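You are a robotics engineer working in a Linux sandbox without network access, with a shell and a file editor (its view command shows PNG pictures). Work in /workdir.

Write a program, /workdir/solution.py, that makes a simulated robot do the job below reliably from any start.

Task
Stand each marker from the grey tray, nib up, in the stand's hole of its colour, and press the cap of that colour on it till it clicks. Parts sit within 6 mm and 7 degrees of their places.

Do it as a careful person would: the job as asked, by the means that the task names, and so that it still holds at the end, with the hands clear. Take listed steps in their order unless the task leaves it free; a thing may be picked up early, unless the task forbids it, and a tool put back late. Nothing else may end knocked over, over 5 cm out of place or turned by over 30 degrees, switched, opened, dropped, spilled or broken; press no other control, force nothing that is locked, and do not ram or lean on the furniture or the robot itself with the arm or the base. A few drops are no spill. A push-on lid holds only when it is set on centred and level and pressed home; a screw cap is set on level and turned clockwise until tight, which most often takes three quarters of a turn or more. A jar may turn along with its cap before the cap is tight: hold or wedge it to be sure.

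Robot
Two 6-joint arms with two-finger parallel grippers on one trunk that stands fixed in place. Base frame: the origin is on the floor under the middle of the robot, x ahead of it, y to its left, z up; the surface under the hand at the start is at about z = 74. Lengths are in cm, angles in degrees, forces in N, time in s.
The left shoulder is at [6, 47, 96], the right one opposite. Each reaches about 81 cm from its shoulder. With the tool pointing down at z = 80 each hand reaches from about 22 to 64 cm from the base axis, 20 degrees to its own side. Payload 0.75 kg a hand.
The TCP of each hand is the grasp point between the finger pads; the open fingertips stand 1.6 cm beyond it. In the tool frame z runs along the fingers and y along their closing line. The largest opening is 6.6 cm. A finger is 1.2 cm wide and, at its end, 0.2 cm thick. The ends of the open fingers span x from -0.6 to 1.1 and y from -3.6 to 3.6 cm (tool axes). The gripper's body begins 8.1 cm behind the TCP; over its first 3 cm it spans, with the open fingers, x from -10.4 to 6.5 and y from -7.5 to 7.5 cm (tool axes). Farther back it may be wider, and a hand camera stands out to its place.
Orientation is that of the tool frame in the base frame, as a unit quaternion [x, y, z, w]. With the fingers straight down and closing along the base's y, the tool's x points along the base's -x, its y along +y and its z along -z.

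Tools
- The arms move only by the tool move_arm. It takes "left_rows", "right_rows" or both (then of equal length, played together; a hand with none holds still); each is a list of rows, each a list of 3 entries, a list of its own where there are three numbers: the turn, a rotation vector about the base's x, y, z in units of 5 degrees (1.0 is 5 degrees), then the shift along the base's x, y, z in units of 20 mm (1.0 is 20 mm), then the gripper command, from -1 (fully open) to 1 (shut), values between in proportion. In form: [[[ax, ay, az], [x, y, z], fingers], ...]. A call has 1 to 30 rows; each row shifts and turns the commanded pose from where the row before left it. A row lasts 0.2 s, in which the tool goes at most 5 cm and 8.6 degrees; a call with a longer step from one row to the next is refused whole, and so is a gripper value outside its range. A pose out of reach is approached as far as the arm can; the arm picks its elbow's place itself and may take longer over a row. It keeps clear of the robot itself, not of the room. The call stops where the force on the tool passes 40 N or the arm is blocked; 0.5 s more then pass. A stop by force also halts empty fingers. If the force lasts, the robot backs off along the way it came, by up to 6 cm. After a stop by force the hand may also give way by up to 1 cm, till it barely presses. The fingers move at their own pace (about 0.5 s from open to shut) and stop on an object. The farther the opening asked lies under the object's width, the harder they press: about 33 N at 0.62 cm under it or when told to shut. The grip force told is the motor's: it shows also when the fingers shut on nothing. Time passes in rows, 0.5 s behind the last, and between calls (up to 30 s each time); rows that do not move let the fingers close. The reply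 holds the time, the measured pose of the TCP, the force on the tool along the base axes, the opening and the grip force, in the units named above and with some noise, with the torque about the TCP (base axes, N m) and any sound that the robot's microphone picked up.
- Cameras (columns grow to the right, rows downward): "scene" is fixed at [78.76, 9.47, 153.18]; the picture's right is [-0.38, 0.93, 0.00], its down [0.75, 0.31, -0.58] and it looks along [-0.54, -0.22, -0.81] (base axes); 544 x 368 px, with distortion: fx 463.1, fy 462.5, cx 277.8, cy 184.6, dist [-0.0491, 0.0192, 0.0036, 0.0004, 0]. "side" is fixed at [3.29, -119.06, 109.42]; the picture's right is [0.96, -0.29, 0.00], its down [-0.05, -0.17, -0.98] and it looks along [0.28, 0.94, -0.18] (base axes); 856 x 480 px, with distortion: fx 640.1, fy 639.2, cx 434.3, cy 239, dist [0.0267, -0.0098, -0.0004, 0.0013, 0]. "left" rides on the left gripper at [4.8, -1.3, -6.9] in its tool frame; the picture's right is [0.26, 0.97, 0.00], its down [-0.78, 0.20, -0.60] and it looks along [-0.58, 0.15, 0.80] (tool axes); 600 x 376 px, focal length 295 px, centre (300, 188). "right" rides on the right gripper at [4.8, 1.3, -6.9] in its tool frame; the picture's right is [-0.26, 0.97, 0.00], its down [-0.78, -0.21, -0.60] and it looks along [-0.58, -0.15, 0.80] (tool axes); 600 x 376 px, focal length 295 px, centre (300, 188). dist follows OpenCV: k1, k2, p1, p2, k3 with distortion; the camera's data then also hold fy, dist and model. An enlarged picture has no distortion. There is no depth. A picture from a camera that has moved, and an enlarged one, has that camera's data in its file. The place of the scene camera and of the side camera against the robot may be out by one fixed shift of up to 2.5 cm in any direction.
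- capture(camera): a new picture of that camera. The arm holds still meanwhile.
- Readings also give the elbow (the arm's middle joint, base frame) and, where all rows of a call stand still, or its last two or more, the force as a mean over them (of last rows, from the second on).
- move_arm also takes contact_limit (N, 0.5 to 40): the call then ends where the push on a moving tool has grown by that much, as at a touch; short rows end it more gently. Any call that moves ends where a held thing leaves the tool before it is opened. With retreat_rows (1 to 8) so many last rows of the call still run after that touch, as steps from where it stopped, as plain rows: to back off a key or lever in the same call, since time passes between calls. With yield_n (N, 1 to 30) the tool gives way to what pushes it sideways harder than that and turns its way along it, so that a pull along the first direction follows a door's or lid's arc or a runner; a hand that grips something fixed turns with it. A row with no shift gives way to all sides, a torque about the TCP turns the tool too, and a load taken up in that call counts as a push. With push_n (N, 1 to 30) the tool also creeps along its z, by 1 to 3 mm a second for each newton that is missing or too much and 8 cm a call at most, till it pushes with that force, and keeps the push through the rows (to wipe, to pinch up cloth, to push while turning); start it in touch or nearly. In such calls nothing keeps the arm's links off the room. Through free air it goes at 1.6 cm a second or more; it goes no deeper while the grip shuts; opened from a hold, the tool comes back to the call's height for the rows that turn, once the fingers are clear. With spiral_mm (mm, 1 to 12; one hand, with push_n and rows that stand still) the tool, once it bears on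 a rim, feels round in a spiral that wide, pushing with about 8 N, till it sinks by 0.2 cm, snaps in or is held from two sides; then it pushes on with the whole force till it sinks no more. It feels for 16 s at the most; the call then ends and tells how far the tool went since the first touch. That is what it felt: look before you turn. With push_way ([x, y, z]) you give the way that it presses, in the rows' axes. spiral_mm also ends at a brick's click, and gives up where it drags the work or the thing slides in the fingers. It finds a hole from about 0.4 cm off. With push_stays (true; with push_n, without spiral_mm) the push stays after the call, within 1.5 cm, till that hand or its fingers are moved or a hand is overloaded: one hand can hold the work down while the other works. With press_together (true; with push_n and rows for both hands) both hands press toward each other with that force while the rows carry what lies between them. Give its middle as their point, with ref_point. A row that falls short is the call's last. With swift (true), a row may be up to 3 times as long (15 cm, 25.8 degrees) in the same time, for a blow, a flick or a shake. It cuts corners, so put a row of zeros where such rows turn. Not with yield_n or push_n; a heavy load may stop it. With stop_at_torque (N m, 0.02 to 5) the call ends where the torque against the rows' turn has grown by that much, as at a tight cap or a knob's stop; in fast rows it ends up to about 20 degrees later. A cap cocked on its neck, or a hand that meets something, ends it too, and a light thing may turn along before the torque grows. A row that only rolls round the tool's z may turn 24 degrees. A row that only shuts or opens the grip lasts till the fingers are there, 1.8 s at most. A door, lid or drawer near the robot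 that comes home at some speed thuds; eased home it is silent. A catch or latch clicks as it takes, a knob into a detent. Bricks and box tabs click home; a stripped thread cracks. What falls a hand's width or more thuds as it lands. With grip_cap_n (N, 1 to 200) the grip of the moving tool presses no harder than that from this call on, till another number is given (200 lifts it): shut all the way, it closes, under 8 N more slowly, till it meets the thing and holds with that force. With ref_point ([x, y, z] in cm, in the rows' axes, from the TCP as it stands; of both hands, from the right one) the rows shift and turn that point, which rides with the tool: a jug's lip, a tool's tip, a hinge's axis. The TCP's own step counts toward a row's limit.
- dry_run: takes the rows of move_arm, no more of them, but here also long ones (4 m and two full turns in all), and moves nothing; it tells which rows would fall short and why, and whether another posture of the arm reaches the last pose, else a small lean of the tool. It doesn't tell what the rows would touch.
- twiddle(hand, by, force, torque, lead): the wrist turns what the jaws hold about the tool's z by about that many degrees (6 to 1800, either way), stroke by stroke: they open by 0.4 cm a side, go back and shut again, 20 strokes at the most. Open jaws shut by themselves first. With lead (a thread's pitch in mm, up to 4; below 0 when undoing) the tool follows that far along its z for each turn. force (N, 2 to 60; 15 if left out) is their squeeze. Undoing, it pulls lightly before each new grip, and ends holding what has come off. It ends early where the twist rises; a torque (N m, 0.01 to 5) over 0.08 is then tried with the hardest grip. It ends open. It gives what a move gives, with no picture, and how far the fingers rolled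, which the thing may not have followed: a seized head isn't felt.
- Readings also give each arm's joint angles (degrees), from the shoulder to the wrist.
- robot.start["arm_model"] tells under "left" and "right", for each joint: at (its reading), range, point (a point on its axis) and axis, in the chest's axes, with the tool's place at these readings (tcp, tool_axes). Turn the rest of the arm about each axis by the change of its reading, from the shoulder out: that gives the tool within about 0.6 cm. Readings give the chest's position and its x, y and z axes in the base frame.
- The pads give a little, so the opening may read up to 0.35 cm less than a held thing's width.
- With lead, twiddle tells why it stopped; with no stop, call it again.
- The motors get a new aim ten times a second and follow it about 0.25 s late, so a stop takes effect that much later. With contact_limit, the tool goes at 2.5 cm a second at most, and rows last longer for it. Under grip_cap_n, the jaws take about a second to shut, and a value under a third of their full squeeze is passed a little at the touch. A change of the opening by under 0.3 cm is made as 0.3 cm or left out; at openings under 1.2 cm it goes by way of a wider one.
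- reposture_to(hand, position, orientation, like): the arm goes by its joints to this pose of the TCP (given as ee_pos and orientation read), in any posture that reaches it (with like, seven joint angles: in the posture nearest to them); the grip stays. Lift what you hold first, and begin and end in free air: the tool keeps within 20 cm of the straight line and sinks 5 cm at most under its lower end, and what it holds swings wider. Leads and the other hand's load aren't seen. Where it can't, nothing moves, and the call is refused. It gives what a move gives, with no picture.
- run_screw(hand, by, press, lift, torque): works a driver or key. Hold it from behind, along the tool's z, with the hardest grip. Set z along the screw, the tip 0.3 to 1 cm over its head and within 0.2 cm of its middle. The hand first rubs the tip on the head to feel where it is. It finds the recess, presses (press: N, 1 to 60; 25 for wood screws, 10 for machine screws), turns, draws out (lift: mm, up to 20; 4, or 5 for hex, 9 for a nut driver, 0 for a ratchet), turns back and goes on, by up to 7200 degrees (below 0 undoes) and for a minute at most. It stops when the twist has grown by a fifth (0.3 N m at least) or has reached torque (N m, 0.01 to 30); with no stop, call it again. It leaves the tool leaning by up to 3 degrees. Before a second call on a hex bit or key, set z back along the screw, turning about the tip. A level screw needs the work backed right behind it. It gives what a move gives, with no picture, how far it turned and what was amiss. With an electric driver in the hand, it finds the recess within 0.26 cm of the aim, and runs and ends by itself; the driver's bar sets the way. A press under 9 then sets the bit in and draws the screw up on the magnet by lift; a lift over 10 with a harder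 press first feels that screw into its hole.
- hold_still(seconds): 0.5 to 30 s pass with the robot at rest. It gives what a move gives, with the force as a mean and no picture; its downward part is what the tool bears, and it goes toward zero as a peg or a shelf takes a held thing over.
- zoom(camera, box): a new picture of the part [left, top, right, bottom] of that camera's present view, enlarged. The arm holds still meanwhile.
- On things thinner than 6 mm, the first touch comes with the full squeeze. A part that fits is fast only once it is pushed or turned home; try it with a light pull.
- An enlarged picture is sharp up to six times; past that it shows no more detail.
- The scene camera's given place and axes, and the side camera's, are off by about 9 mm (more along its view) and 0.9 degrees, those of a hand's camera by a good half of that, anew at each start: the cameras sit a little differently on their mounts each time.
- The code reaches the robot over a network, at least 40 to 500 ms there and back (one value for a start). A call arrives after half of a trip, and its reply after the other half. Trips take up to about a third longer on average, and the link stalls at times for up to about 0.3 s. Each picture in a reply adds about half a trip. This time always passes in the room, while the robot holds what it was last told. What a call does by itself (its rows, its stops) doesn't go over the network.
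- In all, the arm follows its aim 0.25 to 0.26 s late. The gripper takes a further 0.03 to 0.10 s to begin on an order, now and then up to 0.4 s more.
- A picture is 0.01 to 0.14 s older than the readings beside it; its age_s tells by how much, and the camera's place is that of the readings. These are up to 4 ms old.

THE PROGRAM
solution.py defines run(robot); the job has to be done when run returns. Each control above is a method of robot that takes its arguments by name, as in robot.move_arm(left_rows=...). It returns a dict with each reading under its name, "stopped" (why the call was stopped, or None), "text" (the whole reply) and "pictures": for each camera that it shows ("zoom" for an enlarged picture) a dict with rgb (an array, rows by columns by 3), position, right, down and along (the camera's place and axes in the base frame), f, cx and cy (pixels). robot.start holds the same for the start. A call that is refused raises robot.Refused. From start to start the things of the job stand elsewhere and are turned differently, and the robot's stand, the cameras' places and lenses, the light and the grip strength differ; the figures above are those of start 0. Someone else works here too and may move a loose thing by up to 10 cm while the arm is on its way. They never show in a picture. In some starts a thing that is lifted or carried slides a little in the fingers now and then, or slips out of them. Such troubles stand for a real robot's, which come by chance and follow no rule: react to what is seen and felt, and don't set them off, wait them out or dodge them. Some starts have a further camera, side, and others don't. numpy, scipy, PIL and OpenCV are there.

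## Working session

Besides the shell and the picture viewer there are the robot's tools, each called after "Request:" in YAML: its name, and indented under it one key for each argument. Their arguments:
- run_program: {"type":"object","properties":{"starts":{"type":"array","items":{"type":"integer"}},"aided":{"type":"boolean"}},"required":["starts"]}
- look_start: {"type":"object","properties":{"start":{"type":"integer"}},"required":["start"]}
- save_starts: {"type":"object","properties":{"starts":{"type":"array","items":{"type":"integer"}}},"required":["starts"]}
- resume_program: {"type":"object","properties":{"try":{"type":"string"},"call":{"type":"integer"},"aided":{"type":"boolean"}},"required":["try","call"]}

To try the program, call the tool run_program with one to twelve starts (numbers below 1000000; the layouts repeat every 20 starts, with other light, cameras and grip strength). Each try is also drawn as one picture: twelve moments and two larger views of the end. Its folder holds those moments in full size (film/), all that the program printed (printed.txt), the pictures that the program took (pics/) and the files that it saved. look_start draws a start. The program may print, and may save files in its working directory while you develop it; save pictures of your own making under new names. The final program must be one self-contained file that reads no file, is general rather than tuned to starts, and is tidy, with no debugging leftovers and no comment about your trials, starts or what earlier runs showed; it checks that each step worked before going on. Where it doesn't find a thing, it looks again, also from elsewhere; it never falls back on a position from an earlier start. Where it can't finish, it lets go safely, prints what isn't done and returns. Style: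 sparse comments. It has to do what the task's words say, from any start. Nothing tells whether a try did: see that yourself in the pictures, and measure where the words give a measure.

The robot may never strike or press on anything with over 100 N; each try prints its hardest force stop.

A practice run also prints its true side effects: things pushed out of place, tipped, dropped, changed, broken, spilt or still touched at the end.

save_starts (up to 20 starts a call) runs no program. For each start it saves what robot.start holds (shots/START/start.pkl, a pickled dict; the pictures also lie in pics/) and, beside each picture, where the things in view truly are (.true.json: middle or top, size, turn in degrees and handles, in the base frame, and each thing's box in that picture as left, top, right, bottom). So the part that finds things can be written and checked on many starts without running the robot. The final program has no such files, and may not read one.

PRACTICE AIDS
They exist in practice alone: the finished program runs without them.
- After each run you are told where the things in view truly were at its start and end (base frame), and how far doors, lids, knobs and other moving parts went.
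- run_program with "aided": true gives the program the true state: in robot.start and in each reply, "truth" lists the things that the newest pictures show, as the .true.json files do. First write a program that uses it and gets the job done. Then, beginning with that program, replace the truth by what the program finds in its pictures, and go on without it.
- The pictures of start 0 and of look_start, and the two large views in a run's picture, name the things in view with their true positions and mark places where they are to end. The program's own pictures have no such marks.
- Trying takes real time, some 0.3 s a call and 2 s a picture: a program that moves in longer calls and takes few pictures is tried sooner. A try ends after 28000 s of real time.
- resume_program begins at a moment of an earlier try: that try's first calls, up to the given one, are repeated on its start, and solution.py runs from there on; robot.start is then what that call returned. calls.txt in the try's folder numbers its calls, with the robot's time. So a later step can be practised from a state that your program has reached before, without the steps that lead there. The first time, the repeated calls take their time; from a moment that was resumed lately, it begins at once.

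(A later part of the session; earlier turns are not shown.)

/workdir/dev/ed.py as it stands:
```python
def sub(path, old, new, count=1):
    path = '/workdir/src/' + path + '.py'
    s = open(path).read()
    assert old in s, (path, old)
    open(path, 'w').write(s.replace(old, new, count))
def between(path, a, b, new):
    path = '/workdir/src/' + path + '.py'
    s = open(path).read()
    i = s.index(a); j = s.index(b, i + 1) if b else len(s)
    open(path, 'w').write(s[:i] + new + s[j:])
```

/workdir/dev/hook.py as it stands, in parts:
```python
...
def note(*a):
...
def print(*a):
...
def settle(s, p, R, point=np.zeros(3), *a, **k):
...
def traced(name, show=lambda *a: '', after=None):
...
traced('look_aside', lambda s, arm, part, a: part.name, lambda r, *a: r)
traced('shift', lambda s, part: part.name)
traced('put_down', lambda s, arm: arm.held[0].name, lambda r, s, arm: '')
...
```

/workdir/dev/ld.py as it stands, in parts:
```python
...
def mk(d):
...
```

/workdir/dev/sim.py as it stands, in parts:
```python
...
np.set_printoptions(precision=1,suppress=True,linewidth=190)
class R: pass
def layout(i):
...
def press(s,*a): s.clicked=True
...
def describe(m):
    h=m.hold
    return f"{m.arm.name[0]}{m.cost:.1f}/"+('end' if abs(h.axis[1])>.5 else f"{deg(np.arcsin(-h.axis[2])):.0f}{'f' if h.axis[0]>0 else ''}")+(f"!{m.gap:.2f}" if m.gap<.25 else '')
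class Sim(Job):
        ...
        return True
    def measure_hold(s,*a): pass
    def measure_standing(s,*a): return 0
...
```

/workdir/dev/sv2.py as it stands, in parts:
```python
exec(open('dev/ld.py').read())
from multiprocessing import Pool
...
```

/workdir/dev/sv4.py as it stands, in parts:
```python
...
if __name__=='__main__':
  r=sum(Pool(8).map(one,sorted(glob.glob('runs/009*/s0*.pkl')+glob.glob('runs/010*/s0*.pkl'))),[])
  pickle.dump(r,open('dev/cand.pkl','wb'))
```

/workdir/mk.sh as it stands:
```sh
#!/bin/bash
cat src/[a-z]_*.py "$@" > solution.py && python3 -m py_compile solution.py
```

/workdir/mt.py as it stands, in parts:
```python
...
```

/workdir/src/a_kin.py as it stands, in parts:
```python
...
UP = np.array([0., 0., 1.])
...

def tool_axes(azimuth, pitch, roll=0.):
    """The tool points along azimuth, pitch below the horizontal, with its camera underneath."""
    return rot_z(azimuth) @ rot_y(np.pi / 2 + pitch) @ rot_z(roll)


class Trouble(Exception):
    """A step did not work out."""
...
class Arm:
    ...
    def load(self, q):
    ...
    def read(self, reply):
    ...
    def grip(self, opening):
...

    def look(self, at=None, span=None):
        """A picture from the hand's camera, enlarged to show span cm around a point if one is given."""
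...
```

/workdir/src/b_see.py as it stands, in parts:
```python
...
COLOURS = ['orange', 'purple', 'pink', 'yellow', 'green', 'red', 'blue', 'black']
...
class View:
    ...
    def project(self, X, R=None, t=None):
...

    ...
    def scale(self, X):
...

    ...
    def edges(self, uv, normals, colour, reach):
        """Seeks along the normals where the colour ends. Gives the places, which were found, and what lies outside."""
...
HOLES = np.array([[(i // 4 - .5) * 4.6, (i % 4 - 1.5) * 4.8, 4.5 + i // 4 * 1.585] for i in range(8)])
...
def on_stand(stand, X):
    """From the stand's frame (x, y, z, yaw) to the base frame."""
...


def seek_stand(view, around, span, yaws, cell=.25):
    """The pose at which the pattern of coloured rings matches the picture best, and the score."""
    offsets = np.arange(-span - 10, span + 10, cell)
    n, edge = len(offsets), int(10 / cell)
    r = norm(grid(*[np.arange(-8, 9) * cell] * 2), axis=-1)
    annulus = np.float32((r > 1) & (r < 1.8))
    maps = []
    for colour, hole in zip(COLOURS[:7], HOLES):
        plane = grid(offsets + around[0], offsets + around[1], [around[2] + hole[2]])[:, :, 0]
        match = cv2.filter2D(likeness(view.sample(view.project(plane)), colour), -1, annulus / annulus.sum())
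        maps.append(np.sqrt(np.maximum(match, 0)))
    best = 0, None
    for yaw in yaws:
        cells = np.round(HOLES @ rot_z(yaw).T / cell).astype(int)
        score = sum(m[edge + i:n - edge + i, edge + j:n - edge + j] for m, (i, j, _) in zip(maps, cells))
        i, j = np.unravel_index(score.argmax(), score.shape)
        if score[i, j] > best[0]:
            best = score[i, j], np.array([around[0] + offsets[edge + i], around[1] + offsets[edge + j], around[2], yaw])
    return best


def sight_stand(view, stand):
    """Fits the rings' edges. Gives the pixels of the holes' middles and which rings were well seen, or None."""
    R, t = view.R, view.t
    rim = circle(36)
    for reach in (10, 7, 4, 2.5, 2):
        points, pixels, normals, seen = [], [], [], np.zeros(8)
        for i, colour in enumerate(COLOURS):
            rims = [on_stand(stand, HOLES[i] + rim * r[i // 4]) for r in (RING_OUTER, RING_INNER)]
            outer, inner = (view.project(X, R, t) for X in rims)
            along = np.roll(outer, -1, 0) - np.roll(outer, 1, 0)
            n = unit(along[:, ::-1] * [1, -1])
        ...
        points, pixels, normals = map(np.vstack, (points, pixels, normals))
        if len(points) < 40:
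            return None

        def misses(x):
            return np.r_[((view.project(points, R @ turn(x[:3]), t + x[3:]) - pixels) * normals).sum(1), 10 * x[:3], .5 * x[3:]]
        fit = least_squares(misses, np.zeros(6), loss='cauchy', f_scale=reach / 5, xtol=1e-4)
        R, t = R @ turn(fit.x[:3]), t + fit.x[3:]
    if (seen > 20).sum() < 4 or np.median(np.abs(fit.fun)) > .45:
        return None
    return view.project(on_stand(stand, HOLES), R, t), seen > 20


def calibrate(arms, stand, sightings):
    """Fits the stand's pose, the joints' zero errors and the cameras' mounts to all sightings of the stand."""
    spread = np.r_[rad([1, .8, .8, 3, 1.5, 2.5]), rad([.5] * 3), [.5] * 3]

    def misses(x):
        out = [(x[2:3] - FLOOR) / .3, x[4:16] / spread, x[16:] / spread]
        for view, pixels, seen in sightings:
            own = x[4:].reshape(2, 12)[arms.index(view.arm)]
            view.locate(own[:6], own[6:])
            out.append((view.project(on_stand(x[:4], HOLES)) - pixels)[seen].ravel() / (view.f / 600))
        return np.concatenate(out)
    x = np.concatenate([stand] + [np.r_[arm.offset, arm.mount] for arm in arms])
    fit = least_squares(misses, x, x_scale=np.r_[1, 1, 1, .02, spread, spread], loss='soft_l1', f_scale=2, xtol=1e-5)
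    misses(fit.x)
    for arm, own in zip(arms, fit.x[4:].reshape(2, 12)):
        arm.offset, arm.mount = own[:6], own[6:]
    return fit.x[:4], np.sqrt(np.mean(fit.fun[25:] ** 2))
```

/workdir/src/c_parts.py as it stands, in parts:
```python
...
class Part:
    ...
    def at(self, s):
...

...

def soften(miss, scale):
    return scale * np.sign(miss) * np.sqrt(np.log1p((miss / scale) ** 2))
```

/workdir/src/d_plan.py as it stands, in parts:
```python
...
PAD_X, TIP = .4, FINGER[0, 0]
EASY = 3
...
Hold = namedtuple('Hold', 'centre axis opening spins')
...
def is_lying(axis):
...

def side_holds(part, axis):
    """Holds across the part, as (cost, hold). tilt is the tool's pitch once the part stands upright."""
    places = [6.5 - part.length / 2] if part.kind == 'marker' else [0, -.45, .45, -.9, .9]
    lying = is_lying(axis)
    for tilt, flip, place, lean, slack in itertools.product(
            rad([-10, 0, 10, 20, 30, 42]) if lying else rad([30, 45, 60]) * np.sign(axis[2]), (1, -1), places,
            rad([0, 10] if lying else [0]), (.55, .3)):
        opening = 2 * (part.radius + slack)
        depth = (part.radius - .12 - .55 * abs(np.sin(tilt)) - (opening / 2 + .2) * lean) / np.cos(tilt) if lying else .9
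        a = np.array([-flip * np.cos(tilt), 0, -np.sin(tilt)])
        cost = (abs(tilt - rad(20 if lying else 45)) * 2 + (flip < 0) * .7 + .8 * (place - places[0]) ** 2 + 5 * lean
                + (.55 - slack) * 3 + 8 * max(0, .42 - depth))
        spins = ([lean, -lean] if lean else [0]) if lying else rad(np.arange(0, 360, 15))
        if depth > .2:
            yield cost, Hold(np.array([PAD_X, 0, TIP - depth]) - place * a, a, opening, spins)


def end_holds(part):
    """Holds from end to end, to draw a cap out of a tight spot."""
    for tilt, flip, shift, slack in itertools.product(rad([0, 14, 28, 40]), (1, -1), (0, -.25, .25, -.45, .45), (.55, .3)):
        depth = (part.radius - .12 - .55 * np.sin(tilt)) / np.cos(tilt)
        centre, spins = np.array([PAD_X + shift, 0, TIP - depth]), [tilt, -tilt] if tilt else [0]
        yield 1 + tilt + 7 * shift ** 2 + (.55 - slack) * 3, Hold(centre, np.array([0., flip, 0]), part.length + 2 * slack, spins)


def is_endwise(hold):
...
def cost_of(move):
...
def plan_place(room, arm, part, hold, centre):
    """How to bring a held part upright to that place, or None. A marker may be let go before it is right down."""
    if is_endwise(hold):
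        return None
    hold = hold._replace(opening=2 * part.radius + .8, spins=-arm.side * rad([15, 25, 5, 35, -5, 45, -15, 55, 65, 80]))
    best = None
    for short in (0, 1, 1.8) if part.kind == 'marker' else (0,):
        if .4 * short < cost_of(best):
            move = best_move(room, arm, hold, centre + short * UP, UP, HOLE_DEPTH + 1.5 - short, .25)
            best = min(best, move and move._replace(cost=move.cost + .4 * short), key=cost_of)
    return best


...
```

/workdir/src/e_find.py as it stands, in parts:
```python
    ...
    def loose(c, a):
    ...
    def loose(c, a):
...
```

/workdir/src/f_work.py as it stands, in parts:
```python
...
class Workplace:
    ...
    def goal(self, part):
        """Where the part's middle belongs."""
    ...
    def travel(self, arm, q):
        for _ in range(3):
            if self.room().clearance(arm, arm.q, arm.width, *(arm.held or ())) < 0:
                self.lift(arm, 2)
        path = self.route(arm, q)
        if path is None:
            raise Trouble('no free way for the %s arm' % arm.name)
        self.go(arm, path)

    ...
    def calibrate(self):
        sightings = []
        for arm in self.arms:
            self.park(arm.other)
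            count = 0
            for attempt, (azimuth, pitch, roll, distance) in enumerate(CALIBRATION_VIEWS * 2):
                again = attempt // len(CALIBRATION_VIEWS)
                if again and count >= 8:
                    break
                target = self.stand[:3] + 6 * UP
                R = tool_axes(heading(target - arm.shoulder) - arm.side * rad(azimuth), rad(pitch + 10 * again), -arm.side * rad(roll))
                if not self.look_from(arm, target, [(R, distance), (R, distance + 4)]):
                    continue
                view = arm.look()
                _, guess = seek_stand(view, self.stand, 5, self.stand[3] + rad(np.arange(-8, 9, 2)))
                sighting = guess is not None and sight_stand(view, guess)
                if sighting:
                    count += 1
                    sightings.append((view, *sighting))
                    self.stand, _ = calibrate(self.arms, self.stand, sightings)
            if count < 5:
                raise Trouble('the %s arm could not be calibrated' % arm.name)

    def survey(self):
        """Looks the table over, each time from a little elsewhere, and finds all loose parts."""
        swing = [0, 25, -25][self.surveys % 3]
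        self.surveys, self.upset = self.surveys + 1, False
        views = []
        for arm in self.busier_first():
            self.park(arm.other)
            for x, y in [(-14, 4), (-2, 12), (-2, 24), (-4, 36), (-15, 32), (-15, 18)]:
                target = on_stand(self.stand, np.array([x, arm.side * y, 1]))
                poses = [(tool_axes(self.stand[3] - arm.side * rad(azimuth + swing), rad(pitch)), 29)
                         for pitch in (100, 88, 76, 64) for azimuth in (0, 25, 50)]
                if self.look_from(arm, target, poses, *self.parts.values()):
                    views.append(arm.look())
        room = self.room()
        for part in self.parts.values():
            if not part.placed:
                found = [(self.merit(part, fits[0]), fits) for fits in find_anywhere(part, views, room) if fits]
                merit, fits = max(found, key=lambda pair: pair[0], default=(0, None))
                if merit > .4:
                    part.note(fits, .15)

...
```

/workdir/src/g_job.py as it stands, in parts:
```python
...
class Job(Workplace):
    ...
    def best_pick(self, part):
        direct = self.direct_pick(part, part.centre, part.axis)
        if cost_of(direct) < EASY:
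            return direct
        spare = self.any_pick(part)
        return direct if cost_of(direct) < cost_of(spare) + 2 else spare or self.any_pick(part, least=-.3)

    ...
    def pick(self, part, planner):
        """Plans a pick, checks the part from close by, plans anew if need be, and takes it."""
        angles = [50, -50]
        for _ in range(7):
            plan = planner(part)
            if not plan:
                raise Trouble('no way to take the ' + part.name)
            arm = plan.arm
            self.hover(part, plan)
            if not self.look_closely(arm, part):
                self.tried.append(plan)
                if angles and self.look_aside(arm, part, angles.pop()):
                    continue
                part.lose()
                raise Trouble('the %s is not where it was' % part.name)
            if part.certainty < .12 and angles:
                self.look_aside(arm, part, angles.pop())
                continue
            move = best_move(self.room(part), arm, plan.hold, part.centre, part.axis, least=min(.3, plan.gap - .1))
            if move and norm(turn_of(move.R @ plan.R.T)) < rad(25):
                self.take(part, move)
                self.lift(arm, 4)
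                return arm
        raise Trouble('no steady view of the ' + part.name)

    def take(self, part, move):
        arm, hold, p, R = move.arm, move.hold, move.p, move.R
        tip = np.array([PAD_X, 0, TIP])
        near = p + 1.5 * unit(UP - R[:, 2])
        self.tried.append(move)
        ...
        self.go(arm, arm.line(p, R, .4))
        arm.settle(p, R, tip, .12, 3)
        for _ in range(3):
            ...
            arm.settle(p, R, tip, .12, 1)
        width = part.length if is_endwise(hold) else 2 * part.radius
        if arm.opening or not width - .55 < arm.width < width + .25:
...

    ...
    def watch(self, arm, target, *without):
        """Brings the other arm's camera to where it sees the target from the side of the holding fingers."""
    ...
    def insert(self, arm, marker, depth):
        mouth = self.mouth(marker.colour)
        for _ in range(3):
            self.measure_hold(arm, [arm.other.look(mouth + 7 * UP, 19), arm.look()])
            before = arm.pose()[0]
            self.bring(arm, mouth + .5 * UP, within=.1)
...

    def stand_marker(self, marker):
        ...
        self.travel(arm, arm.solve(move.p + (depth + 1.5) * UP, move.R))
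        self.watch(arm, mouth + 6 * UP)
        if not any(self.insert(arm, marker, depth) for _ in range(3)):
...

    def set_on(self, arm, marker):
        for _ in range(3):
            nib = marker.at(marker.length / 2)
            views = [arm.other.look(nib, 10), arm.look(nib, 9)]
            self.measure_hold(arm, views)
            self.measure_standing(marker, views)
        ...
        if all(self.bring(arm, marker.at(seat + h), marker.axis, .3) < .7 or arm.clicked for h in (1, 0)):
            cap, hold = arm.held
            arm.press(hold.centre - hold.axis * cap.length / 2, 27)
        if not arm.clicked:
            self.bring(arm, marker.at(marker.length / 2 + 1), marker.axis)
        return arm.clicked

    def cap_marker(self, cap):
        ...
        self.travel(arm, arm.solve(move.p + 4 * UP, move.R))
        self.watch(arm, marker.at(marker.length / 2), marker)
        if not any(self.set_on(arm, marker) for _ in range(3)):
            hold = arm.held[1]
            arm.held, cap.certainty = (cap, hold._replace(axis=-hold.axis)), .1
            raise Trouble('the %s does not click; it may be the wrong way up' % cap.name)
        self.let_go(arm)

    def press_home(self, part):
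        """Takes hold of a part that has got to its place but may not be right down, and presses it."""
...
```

```bash
cd /workdir; grep -A60 "take yellow cap" runs/011_start11/log.txt | cut -c1-200; grep -h "snap" runs/011*/log.txt | sed 's/.*F //' | tr '\n' ' ' | cut -c1-1500
```

```text
[572 1269s] > take yellow cap left cost 0.5 gap 0.35 open 2.56 c [-0.45  0.    0.79] tilt 20 q [-53.  47.  79. -25.  50. -93.]
[575 1274s] move_arm left   F [ 5.9 -6.6 -2.1] w 2.6
[578 1279s] < take 1.34
[579 1281s] move_arm left   F [ 8.1 -9.5 -2.3] w 1.34
[583 1292s] held yellow cap q 0.90 c [48.11  0.63 91.84] yaw -62 tilt 0.4 | err [ 0.81 -0.07  0.14] tyaw 169.0 ttilt 2 slid [-0.22  0.02 -0.06] [-0.01  0.35  0.02]
[583 1292s] standing yellow marker q 0.66 c [48.08  0.68 81.71] yaw 20 tilt 0.4 | err [ 0.78 -0.12  0.21] tyaw -115.0 ttilt 0 off [-0.08  0.08  0.02]
[585 1296s] < bring [48.12  0.7  88.61] high 0.02
[586 1298s] move_arm left   F [ 3.8 -8.6 -4. ] w 1.34
[586 1298s] < bring [48.11  0.69 87.03] high -0.14
[587 1300s] < bring [48.11  0.69 86.03] high 0.18
[590 1303s] move_arm left   F [-3.3  7.  10.3] w 1.34
[591 1304s] move_arm left   F [-3.2  4.4 12.6] w 1.34
[592 1306s] move_arm left   F [-1.7  5.1 15.4] w 1.34
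[593 1307s] move_arm left   F [ 0.   0.4 17.9] w 1.34
[594 1308s] move_arm left   F [-2.4  8.1 23.1] w 1.34
[595 1309s] move_arm left   F [-2.5  6.3 24.5] w 1.34
[596 1310s] move_arm left   F [-1.2  4.  26.7] w 1.34
[598 1314s] < bring [48.13  0.7  89.21] high -0.24
[600 1314s] held yellow cap q 0.81 c [48.16  0.85 90.52] yaw 4 tilt 0.8 | err [ 0.76 -0.15  0.22] tyaw 169.0 ttilt 2 slid [ 0.02  0.01 -0.03] [-0.03  0.45  0.08]
[600 1314s] standing yellow marker q 0.64 c [48.08  0.67 81.71] yaw 16 tilt 0.3 | err [ 0.78 -0.13  0.21] tyaw -115.0 ttilt 0 off [-0.08  0.07  0.01]
[602 1317s] < bring [48.12  0.68 88.61] high 0.00
[603 1319s] < bring [48.11  0.68 87.03] high -0.17
[604 1321s] < bring [48.1   0.67 86.03] high 0.24
[607 1324s] move_arm left   F [0.1 3.4 9.4] w 1.34
[608 1326s] move_arm left   F [-1.2  2.1 12. ] w 1.34
[609 1327s] move_arm left   F [-1.9  4.2 14.4] w 1.34
[610 1328s] move_arm left   F [ 1.8 -4.8 16.3] w 1.34
[611 1329s] move_arm left   F [ 0.3  2.2 19.8] w 1.34
[612 1330s] move_arm left   F [-0.3  1.3 22.3] w 1.34
[613 1331s] move_arm left   F [-0.1  1.5 26.6] w 1.34
[615 1335s] < bring [48.12  0.68 89.21] high -0.09
[617 1335s] held yellow cap q 0.86 c [48.12  0.67 90.67] yaw 4 tilt 0.7 | err [ 0.82 -0.13  0.27] tyaw 169.0 ttilt 2 slid [ 0.   -0.01  0.  ] [-0.    0.34  0.01]
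[617 1335s] standing yellow marker q 0.66 c [48.07  0.66 81.69] yaw 2 tilt 0.2 | err [ 0.77 -0.14  0.19] tyaw -115.0 ttilt 0 off [-0.09  0.06 -0.01]
[618 1337s] < bring [48.09  0.66 88.59] high -0.03
[619 1339s] < bring [48.09  0.66 87.01] high 0.29
[620 1342s] < bring [48.08  0.66 86.01] high 0.18
[623 1345s] move_arm left   F [ 2.  -1.9  9.4] w 1.34
[624 1346s] move_arm left   F [-2.6  4.7 14.1] w 1.34
[625 1347s] move_arm left   F [-0.4  2.4 16.7] w 1.34
[626 1348s] move_arm left   F [-1.8  3.2 17.9] w 1.34
[627 1350s] move_arm left   F [-2.4  4.  23.2] w 1.37
[628 1351s] move_arm left  {'heard': 'snap'} F [-3.3  7.4 25.8] w 1.37
[629 1352s] > let_go 1.37 [47.22  0.84 87.21] [ -61.   43.   89.  107.   45. -132.]
[633 1356s] standing yellow cap q 0.72 c [48.06  0.71 87.57] yaw -147 tilt 0.2 | err [ 0.66 -0.09  0.17] tyaw 169.0 ttilt 0 off [-0.1   0.11 -0.  ]
[634 1360s] move_arm left   F [ 8.6 -5.8 -1.6] w 2.49
[636 1369s] PRINT All markers stand in their holes with their caps on.
[636 1369s] cpu 57.082965003
[-1.8 -3.1 12.2] w 1.47 [-3.4 -4.9 11.6] w 1.47 [ 1.  -1.8  3.4] w 1.47 [-2.5 -5.2 11.3] w 1.47 [ 1.7 -2.5  3.2] w 1.34 [-1.1  2.2 11. ] w 1.34 [-0.9  4.3 11.1] w 1.31 [ 0.  -2.8  9.2] w 1.31 [ 1.4 -4.1 10.3] w 1.46 [4.  5.3 6.2] w 1.46 [ 0.  -1.7  7.5] w 1.48 [ 1.8  4.6 10. ] w 1.46 [ 1.2 -1.5  8.4] w 1.32 [ 1.5  0.6 10.6] w 1.32 [ 0.7 -1.   6.4] w 1.32 [-3.3  7.4 25.8] w 1.37 [ 0.7  0.  11.9] w 1.46 [ 0.7  1.5 10.1] w 1.44 [-0.5 -1.6 12.2] w 1.46 [ 0.5  1.7 11.4] w 1.46 [2.3 1.5 9.5] w 1.31 [ 1.7 -1.2  8.5] w 1.3 [ 0.3 -1.7  6.1] w 1.29 [-0.3 -1.7  6.8] w 1.3 [ 1.7  1.7 10.8] w 1.48 [ 0.6 -1.3 12.3] w 1.45 [-1.3  4.3 11.8] w 1.48 [-1.2  0.7  7.3] w 1.45 [-0.1  1.3 10.9] w 1.27 [ 0.5 -0.3  8.4] w 1.3 [1.6 1.5 7.4] w 1.3 [-2.4 -4.9 10.8] w 1.3 [ 0.8 -0.4 11.3] w 1.5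 [-0.7  0.1  8.8] w 1.44 [ 1.5 -0.6  9.2] w 1.43 [ 2.1  1.1 10.1] w 1.46 [-1.4  6.4 12.3] w 1.3 [ 1.7 -6.8  8.7] w 1.3 [ 0.9  0.  12.3] w 1.3 [-1.3 -3.6  8.7] w 1.3 [ 0.6 -1.   7.3] w 1.5 [-1.6  3.5 11. ] w 1.45 [-3.2 -2.2  7.1] w 1.47 [4.4 6.  7.2] w 1.47 [0.  0.3 5.7] w 1.29 [ 0.7 -1.3  4.9] w 1.31 [-1.7 -1.2 11.2] w 1.31 
```

```bash
cd /workdir; cat > /tmp/e5.py <<'EOF'
import sys; sys.path.insert(0,'/workdir/dev')
from ed import *
sub('b_see', 'def sight_stand(view, stand):\n    """Fits the rings\' edges. Gives the pixels of the holes\' middles and which rings were well seen, or None."""\n',
 '''def sight_stand(view, around, span, turns, least):
    """Fits the rings' edges. Gives the pixels of the holes' middles and which rings were well seen, or None."""
    _, stand = seek_stand(view, around, span, around[3] + rad(turns))
''')
sub('b_see', "    best = 0, None\n", "    best = 0, around\n")
sub('b_see', "(seen > 20).sum() < 4 or", "(seen > 20).sum() < least or")
sub('b_see', "def calibrate(arms", '''def moved_stand(stand, view, pixels, seen):
    """The stand's pose after a sighting. Mostly it stays put, but its tray is loose."""
    def misses(x):
        errors = (view.project(on_stand(stand + np.insert(x[:3], 2, 0), HOLES)) - pixels)[seen] / view.scale(stand[:3])
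        return np.r_[(errors + x[3:]).ravel() / .03, x[3:] / .04, soften(x[:3] / [.08, .08, .004], 1)]
    return stand + np.insert(least_squares(misses, np.zeros(5), x_scale=[1, 1, .1, 1, 1]).x[:3], 2, 0)


def calibrate(arms''')
sub('c_parts', '''

def soften(miss, scale):
    return scale * np.sign(miss) * np.sqrt(np.log1p((miss / scale) ** 2))
''', '')
sub('a_kin', 'def tool_axes(', '''def soften(miss, scale):
    return scale * np.sign(miss) * np.sqrt(np.log1p((miss / scale) ** 2))


def tool_axes(''')
sub('f_work', '''                _, guess = seek_stand(view, self.stand, 5, self.stand[3] + rad(np.arange(-8, 9, 2)))
                sighting = guess is not None and sight_stand(view, guess)
''', '''                sighting = sight_stand(view, self.stand, 5, np.arange(-8, 9, 2), 4)
''')
sub('f_work', '    def survey(self):', '''    def track_stand(self, view, span=1, turns=(0,), rings=2, noise=0):
        sighting = sight_stand(view, self.stand, span, turns, rings)
        stand = moved_stand(self.stand, view, *sighting) if sighting else self.stand
        if norm((stand - self.stand) * [1, 1, 1, 8]) > noise:
            self.stand = stand
            for part in self.parts.values():
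                if part.placed:
                    part.centre, part.axis = self.goal(part), UP

    def survey(self):''')
sub('f_work', "                    views.append(arm.look())\n", "                    views.append(arm.look())\n                    self.track_stand(views[-1], 12, np.arange(-20, 21, 2), 4, .3)\n")
EOF
python3 /tmp/e5.py; tail -c 300 src/c_parts.py; cat > dev/reg1.py <<'EOF'
exec(open('dev/ld.py').read())
for d in sys.argv[1:]:
    D0,stand,_=pickle.load(open(sorted(glob.glob(d+'/s0*.pkl'))[0],'rb')); out=[]
    for v in map(mk,D0):
        s=sight_stand(v,stand,12,np.arange(-20,21,2),4)
        if s: out.append(str(((moved_stand(stand,v,*s)-stand)*[1,1,1,8])[[0,1,3]]))
    print(d[5:],'survey',' '.join(out)); out=[]
    for fn in sorted(glob.glob(d+'/v*_held_*_marker.pkl')):
        tag,kind,col,D,args,t=pickle.load(open(fn,'rb')); v=mk(D[0]); i=COLOURS.index(col)
        s=sight_stand(v,stand,1,(0,),1); m=on_stand(stand,HOLES[i])
        if not s: out.append(col[:3]+' -'); continue
        st=moved_stand(stand,v,*s); out.append(f'{col[:3]} {(on_stand(st,HOLES[i])-m)[:2]} {s[1].sum()}')
    print('   ','; '.join(out))
EOF
python3 dev/reg1.py runs/011*
```

```text
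s + result.x[3:5] @ basis)
        support = np.exp(-.5 * result.fun[:sum(len(f[1]) for f in found)] ** 2).sum()
        return Fit(support / max(shown, 20), centre, axis)


class Fit(namedtuple('Fit', 'quality centre axis')):
    def __gt__(self, other):
        return self.quality > other.quality
011_start10 survey [ 0.12 -0.04  0.01] [0.14 0.01 0.01] [ 0.06 -0.04  0.02] [ 0.06 -0.09  0.01]
    red [0.   0.03] 6; blu [-0.07  0.  ] 4; gre [0.01 0.08] 1; bla [-0.04  0.02] 3; pur [ 0.02 -0.01] 7; pin [ 0.03 -0.08] 7; ora [-0.03 -0.05] 7; yel [-0.03 -0.05] 6
011_start11 survey [-0.01  0.   -0.  ] [-0.01 -0.01  0.01] [-0.03 -0.04  0.  ] [ 0.1  -0.06  0.01] [ 0.03 -0.04  0.01]
    red [-0.01  0.  ] 5; blu [-0.    0.03] 6; gre [0.04 0.03] 2; bla [-0.   -0.01] 2; pur [-0.02  0.01] 7; pin [-0.01  0.03] 7; ora [-0.02  0.04] 4; yel [-0.03  0.04] 5
011_start14 survey [-0.    0.04 -0.01] [-0.04  0.04  0.01] [-0.08  0.01 -0.  ] [ 0.07 -0.01  0.  ] [ 0.09 -0.05 -0.01]
    red [-0.02 -0.09] 6; blu [-0.02  0.06] 6; gre [0.31 0.31] 2; bla [0.12 0.01] 2; pur [0.04 0.1 ] 6; pin [0.08 0.13] 7; ora [0.11 0.16] 5; yel [0.13 0.  ] 5
011_start4 survey [0.02 0.05 0.  ] [-0.01  0.04  0.01] [-0.05 -0.09  0.03] [-0.12  0.01 -0.01]
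    red [-0.01 -0.05] 6; blu [0.02 0.05] 6; gre [0.09 0.01] 2; bla [-0.   -0.05] 2; pur [-0.01 -0.05] 7; pin [-0.    0.01] 7; ora [0.04 0.  ] 5; yel [-0.03 -0.02] 4
011_start5 survey [ 0.03 -0.02  0.  ] [ 0.03 -0.02  0.  ] [0.02 0.1  0.01] [0.06 0.03 0.  ]
    red [-0.06 -0.02] 4; blu [ 0.01 -0.01] 6; gre [ 0.28 -0.49] 2; gre [ 0.25 -0.48] 2; gre [ 0.25 -0.48] 2; gre [ 0.28 -0.52] 3; gre [ 0.27 -0.49] 2; gre [ 0.28 -0.49] 2; gre [ 0.26 -0.46] 2; gre [ 0.28 -0.49] 1; bla [ 0.23 -0.47] 2; pur [ 0.18 -0.36] 7; pin [ 0.1  -0.18] 7; ora [ 0.09 -0.19] 4; yel [ 0.06 -0.19] 6
011_start6 survey [ 0.02  0.05 -0.  ] [0.02 0.04 0.01] [0.01 0.07 0.01] [ 0.03  0.02 -0.  ] [ 0.1 -0.  -0. ]
    red [ 0.02 -0.01] 4; blu [-0.04  0.02] 6; gre [-0.04  0.  ] 2; bla [-0.    0.16] 2; pur [-0.02  0.22] 4; pin [-0.07  0.24] 6; yel [-0.    0.24] 6
```

```bash
cd /workdir; cat > /tmp/e6.py <<'EOF'
import sys; sys.path.insert(0,'/workdir/dev')
from ed import *
sub('f_work', "turns=(0,), rings=2,", "turns=(0,), rings=1,")
between('d_plan', 'def side_holds', 'def end_holds', '''def side_holds(part, axis):
    """Holds across the part, as (cost, hold). tilt is the tool's pitch once the part stands upright.

    In a tight spot one finger may brush down the side of a cap, which rolls away from it.
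    """
    lying, cap = is_lying(axis), part.kind == 'cap'
    tilts = rad([-10, 0, 10, 20, 30, 42]) if lying else rad([30, 45, 60]) * np.sign(axis[2])
    places = [0, -.45, .45, -.9, .9] if cap else [6.5 - part.length / 2]
    gaps = [(.55, 0, 0), (.3, 0, .75)] + [(.4, .37, 1.1), (.4, -.37, 1.1)] * (cap and lying)
    for tilt, flip, place, lean, (slack, aside, cost) in itertools.product(tilts, (1, -1), places, rad([0, 10][:1 + lying]), gaps):
        opening = 2 * (part.radius + slack)
        depth = (part.radius - .12 - .55 * abs(np.sin(tilt)) - (opening / 2 + .2) * lean) / np.cos(tilt) if lying else .9
        a = np.array([-flip * np.cos(tilt), 0, -np.sin(tilt)])
        cost += (abs(tilt - tilts[len(tilts) // 2]) * 2 + (flip < 0) * .7 + .8 * (place - places[0]) ** 2 + 5 * lean
                 + 8 * max(0, .42 - depth))
        spins = ([lean, -lean] if lean else [0]) if lying else rad(np.arange(0, 360, 15))
        if depth > .2:
            yield cost, Hold(np.array([PAD_X, aside, TIP - depth]) - place * a, a, opening, spins)


''')
sub('d_plan', '''    if is_endwise(hold):
        return None
    hold = hold._replace(opening''', '''    covers_mouth = (np.array([PAD_X, 0, 1]) - hold.centre) @ hold.axis < .85 - part.length / 2
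    if is_endwise(hold) or covers_mouth:
        return None
    hold = hold._replace(centre=hold.centre * [1, 0, 1], opening''')
sub('d_plan', "spins=-arm.side * rad([15, 25, 5, 35, -5, 45, -15, 55, 65, 80]))", "\n                         spins=-arm.side * rad([15, 25, 5, 35, -5, 45, -15, 55, 65, 80]))")
sub('d_plan', ".8, \n", ".8,\n")
sub('g_job', "        for _ in range(7):\n            plan = planner", "        for attempt in range(7):\n            plan = planner")
sub('g_job', "least=min(.3, plan.gap - .1))", "least=min(.3, plan.gap - .1) - .05 * attempt)")
between('g_job', "        arm.settle(p, R, tip, .12, 3)", "        width = part.length if", '''        for left in range(5, -1, -1):
            miss = arm.miss(p, R, tip)
            if not left or miss[2] < -.6 or norm(miss) < .12 or left < 3 and miss[2] > -.25:
                break
            arm.settle(p, R, tip, .12, 1)
        if miss[2] > -.3:
            arm.grip(0)
''')
sub('g_job', '''        mouth = self.mouth(marker.colour)
        for _ in range(3):
            self.measure_hold(arm, [arm.other.look(mouth + 7 * UP, 19), arm.look()])
''', '''        for _ in range(3):
            below = arm.other.look(self.mouth(marker.colour) + UP, 10)
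            self.track_stand(below)
            mouth = self.mouth(marker.colour)
            self.measure_hold(arm, [below, arm.other.look(mouth + 10 * UP, 11), arm.look()])
''')
sub('g_job', "self.watch(arm, mouth + 6 * UP)", "self.watch(arm, mouth + 4 * UP)")
sub('g_job', '''    def set_on(self, arm, marker):
        for _ in range(3):
''', '''    def set_on(self, arm, marker):
        cap = arm.held[0]
        self.track_stand(arm.other.look(self.mouth(marker.colour), 10))
        for _ in range(3):
''')
sub('g_job', '''            cap, hold = arm.held
            arm.press(hold.centre - hold.axis * cap.length / 2, 27)
        if not arm.clicked:
''', '''            hold = arm.held[1]
            cap.certainty += 1
            arm.press(hold.centre - hold.axis * cap.length / 2, 27)
        if not arm.clicked:
            cap.certainty -= .2
''')
sub('g_job', "self.watch(arm, marker.at(marker.length / 2), marker)", "self.watch(arm, self.mouth(cap.colour) + 5 * UP, marker)")
sub('g_job', '''            arm.held, cap.certainty = (cap, hold._replace(axis=-hold.axis)), .1
            raise Trouble('the %s does not click; it may be the wrong way up' % cap.name)
''', '''            if cap.certainty < 0:
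                arm.held, cap.certainty = (cap, hold._replace(axis=-hold.axis)), -cap.certainty
            raise Trouble('the %s does not click' % cap.name)
''')
s=open('/workdir/dev/sim.py').read()
s=s.replace("    def measure_hold(","    def track_stand(s,*a): pass\n    def measure_hold(").replace("""+(f"!{m.gap:.2f}" if""","""+('a' if h.centre[1] else '')+(f"!{m.gap:.2f}" if""")
open('/workdir/dev/sim.py','w').write(s)
s=open('/workdir/dev/hook.py').read()
s=s.replace("traced('shift'","""_track = Job.track_stand
def track(s, view, *a):
    old = s.stand; _track(s, view, *a)
    if not a or s.stand is not old: note('stand', (s.stand - old) * [1, 1, 1, 8] if s.stand is not old else 'unseen')
Job.track_stand = track
traced('shift'""")
open('/workdir/dev/hook.py','w').write(s)
EOF
python3 /tmp/e6.py; (python3 dev/sim.py 0 1 2 3 4 5 6 7 8 9 & python3 dev/sim.py 10 11 12 13 14 15 16 17 18 19; wait) 2>&1 | cut -c1-420
```

```text
Traceback (most recent call last):
  File "<string>", line 1490, in attempt
  File "<string>", line 1477, in place
  File "<string>", line 1385, in stand_marker
  File "<string>", line 1301, in clear_round
  File "<string>", line 1155, in any_pick
  File "<string>", line 764, in side_holds
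TypeError: can't multiply sequence by non-int of type 'numpy.bool'

During handling of the above exception, another exception occurred:

Traceback (most recent call last):
  File "/workdir/dev/sim.py", line 50, in <module>
    try: j.work()
         ~~~~~~^^
  File "<string>", line 1486, in work
  File "<string>", line 1491, in attempt
AttributeError: 'R' object has no attribute 'Refused'
Traceback (most recent call last):
  File "<string>", line 1490, in attempt
  File "<string>", line 1477, in place
  File "<string>", line 1385, in stand_marker
  File "<string>", line 1301, in clear_round
  File "<string>", line 1155, in any_pick
  File "<string>", line 764, in side_holds
TypeError: can't multiply sequence by non-int of type 'numpy.bool'

During handling of the above exception, another exception occurred:

Traceback (most recent call last):
  File "/workdir/dev/sim.py", line 50, in <module>
    try: j.work()
         ~~~~~~^^
  File "<string>", line 1486, in work
  File "<string>", line 1491, in attempt
AttributeError: 'R' object has no attribute 'Refused'
```

```bash
cd /workdir; python3 - <<'EOF'
import sys; sys.path.insert(0,'/workdir/dev')
from ed import *
sub('d_plan', "[(.55, 0, 0), (.3, 0, .75)] + [(.4, .37, 1.1), (.4, -.37, 1.1)] * (cap and lying)", "[(.55, 0, 0), (.3, 0, .75), (.4, .37, 1.1), (.4, -.37, 1.1)][:4 if cap and lying else 2]")
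sub('d_plan', "    for tilt, flip, place, lean, (slack, aside, cost) in itertools.product(tilts, (1, -1), places, rad([0, 10][:1 + lying]), gaps):",
 "    leans = rad([0, 10] if lying else [0])\n    for tilt, flip, place, lean, (slack, aside, cost) in itertools.product(tilts, (1, -1), places, leans, gaps):")
EOF
sed -i 's/^class R: pass/class R: Refused=KeyError/' dev/sim.py; (python3 dev/sim.py 0 1 2 3 4 5 6 7 8 9 & python3 dev/sim.py 10 11 12 13 14 15 16 17 18 19; wait) 2>&1 | cut -c1-420
```

```text
10 [49.5  2.6] 33s red r0.9/20a!0.24 (noview blue marker) blu r0.4/20 gre l1.0/20 bla r0.1/20 pur l1.9/20a!0.14 pin l0.5/10 ora l0.1/20 yel r0.9/20a!0.24
0 [49.6 -6.5] 39s red r0.4/20 blu r0.9/20a!0.24 gre l1.1/20!0.24 ->(-11,5,180) gre r0.1/20 bla r0.1/20 pur r1.3/20!0.20 pin r0.3/20a ora r1.7/30a yel r0.5/end ->(0,-26,180) yel r0.1/10
11 [49.6 -6.5] 27s red r0.8/20a blu r0.1/0 gre r0.5/end ->(0,-19,-30) gre r0.1/20f bla r1.0/20 pur r0.7/20 pin r1.2/end!0.21 ->(0,-17,-120) pin r0.1/20 ora l0.1/20 yel l0.4/20a
1 [54.6 -1.5] 22s red l1.1/end ->(0,26,180) red l0.1/20 blu r1.7/20 gre l0.1/20 bla r0.1/20 pur r1.3/20 pin l0.7/20 ora l0.2/end ->(0,19,90) ora l0.1/20 yel r0.1/20
12 [49.6 -1.5] 19s red l1.1/0 blu l0.1/0 gre r0.2/end ->(0,-19,150) gre r0.1/20 bla l0.2/20 pur l0.4/10a pin l0.1/20 ora l1.8/30f!0.17 yel r0.1/end ->(0,-26,180) yel r0.1/10
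13 [49.6  3.5] 23s red r0.4/0 blu l0.6/10 gre l0.0/45 bla r1.0/20f pur l0.8/10a pin r0.7/10a ora r0.6/end ->(0,-26,180) ora r0.1/20 yel r0.1/20
2 [54.6 -6.5] 48s red r0.4/20 blu r0.3/end ->(0,-26,-150) blu r0.4/20 gre r0.8/end ->(0,-26,180) gre r0.4/20 bla r0.2/10f pur r1.2/0!0.21 pin r0.8/end ->(0,-17,150) pin r0.2/20 ora l1.0/end!0.23 ->(-11,5,180) ora r0.3/20 yel r0.7/20a
3 [49.5 -7.6] 14s (noview red marker) red r0.2/10 blu l0.1/20 gre l0.4/20 bla r1.2/20a!0.21 pur r0.1/10 pin l0.1/20 ora l0.1/20 yelM l1.3/10 yel l0.1/20
14 [44.6 -1.5] 27s red l0.4/0 blu r1.1/10a!0.22 pur r0.2/-10a ->(2,-17,-90) gre r0.3/end ->(0,-26,180) gre r0.1/10 bla r1.7/20!0.16 pur r0.1/20 pin r0.1/-10f ->(0,-19,-30) pin r0.1/20f ora l0.8/end ->(0,22,90) ora l0.1/20 yel l0.3/20f
4 [54.6 -1.5] 17s red r1.1/0a!0.22 blu l0.3/10fa gre l0.3/20 bla l0.1/20a pur l0.3/end ->(0,19,90) pur l0.1/20 pin l0.3/0 ora r0.1/end ->(0,-26,180) ora r0.1/20 yel r0.1/end ->(0,-26,180) yel r0.1/10
15 [49.6 -6.5] 24s red r1.1/0a!0.22 blu r0.4/-10a gre r1.4/20!0.19 bla r0.3/20a pur r1.0/20a pin r0.9/0a!0.24 ora l1.3/10a!0.20 yel r0.1/20
5 [44.6 -6.5] 28s red r1.3/20a!0.20 blu r1.4/0a!0.19 yel r0.3/end ->(0,-26,180) gre r0.2/end ->(2,-22,90) gre r0.1/0 bla r0.3/20 pur l0.6/0a pin l0.3/end ->(0,19,90) pin l0.1/20 ora r0.1/-10 yel r0.2/10
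16 [44.6 -1.5] 33s red r0.1/end ->(2,-24,90) red r0.1/10 blu r0.1/20 gre r0.8/10f bla l1.9/10a!0.14 pur r0.0/45 pin r0.1/end ->(0,-17,150) pin r0.2/20 ora r1.4/end ->(0,-26,180) ora r0.1/10 yel r0.8/20a
6 [54.6 -6.5] 29s red r0.7/0a blu l1.2/end ->(0,26,180) blu l0.1/20 gre l0.1/20 ->(-11,5,180) gre r0.3/20 bla r0.4/30f pur l0.1/20 pin r0.5/end ->(0,-26,-150) pin r0.4/20 ora r0.5/-10f ->(0,-24,60) ora r0.2/10 yel r2.0/20a!0.13
17 [49.6  3.5] 18s red l0.8/10a blu l0.2/end ->(0,26,180) blu l0.1/10 gre l0.8/20a bla r0.2/20 pur r0.3/10 pin r0.1/45 ora r1.0/20a!0.23 yel l0.5/end ->(0,17,180) yel l0.1/20
18 [49.6 -1.5] 25s red r0.1/end ->(2,-17,-90) red r0.1/20 blu r0.1/10 gre l0.1/20f bla r1.8/20a!0.23 pur r0.6/42a pin l0.5/0 ora l1.1/end!0.22 ->(0,19,90) ora l0.1/20 yel r0.1/0f
7 [49.6  8.5] 45s bla r0.8/10a ->(-11,-10,180) red r0.3/end ->(2,-26,90) red r0.7/10 blu l0.3/20a gre l0.4/0 bla l0.5/20 pur r1.0/end ->(0,-19,180) pur r0.1/20 pin l1.0/-10 ora l1.3/0a!0.20 yel r0.5/end ->(0,-24,150) yel r0.1/20
19 [44.6 -6.5] 27s red r0.6/end ->(2,-22,-90) red r0.1/20 blu r0.6/10a gre l0.5/10a bla r0.3/end ->(0,-19,150) bla r0.1/20 pur r0.6/20a pin r0.8/-10a ora l0.1/20 yel r0.1/10
8 [49.6 -6.5] 24s red l0.3/20 blu l0.7/-10 gre r0.3/-10 bla r2.3/20fa!0.14 pur r0.2/20a pin r0.3/20 ora l0.8/20a yel r1.0/10a!0.23
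9 [44.6 -1.5] 30s red r0.6/0 blu l0.2/end ->(0,26,180) blu l0.1/10 gre l0.1/20 bla l0.0/45 pur r0.4/end ->(0,-19,180) pur r0.2/20 pin l0.7/10 ora l1.9/10a!0.14 yel l0.4/0a
```

```bash
cd /workdir; python3 - <<'EOF'
import sys; sys.path.insert(0,'/workdir/dev')
from ed import *
sub('g_job', "        if cost_of(direct) < EASY:\n", "        if cost_of(direct) < EASY - 1:\n")
sub('g_job', "cost_of(direct) < cost_of(spare) + 2 else", "cost_of(direct) < cost_of(spare) + 1 else")
EOF
./mk.sh dev/hook.py
```

```text
(no output)
```

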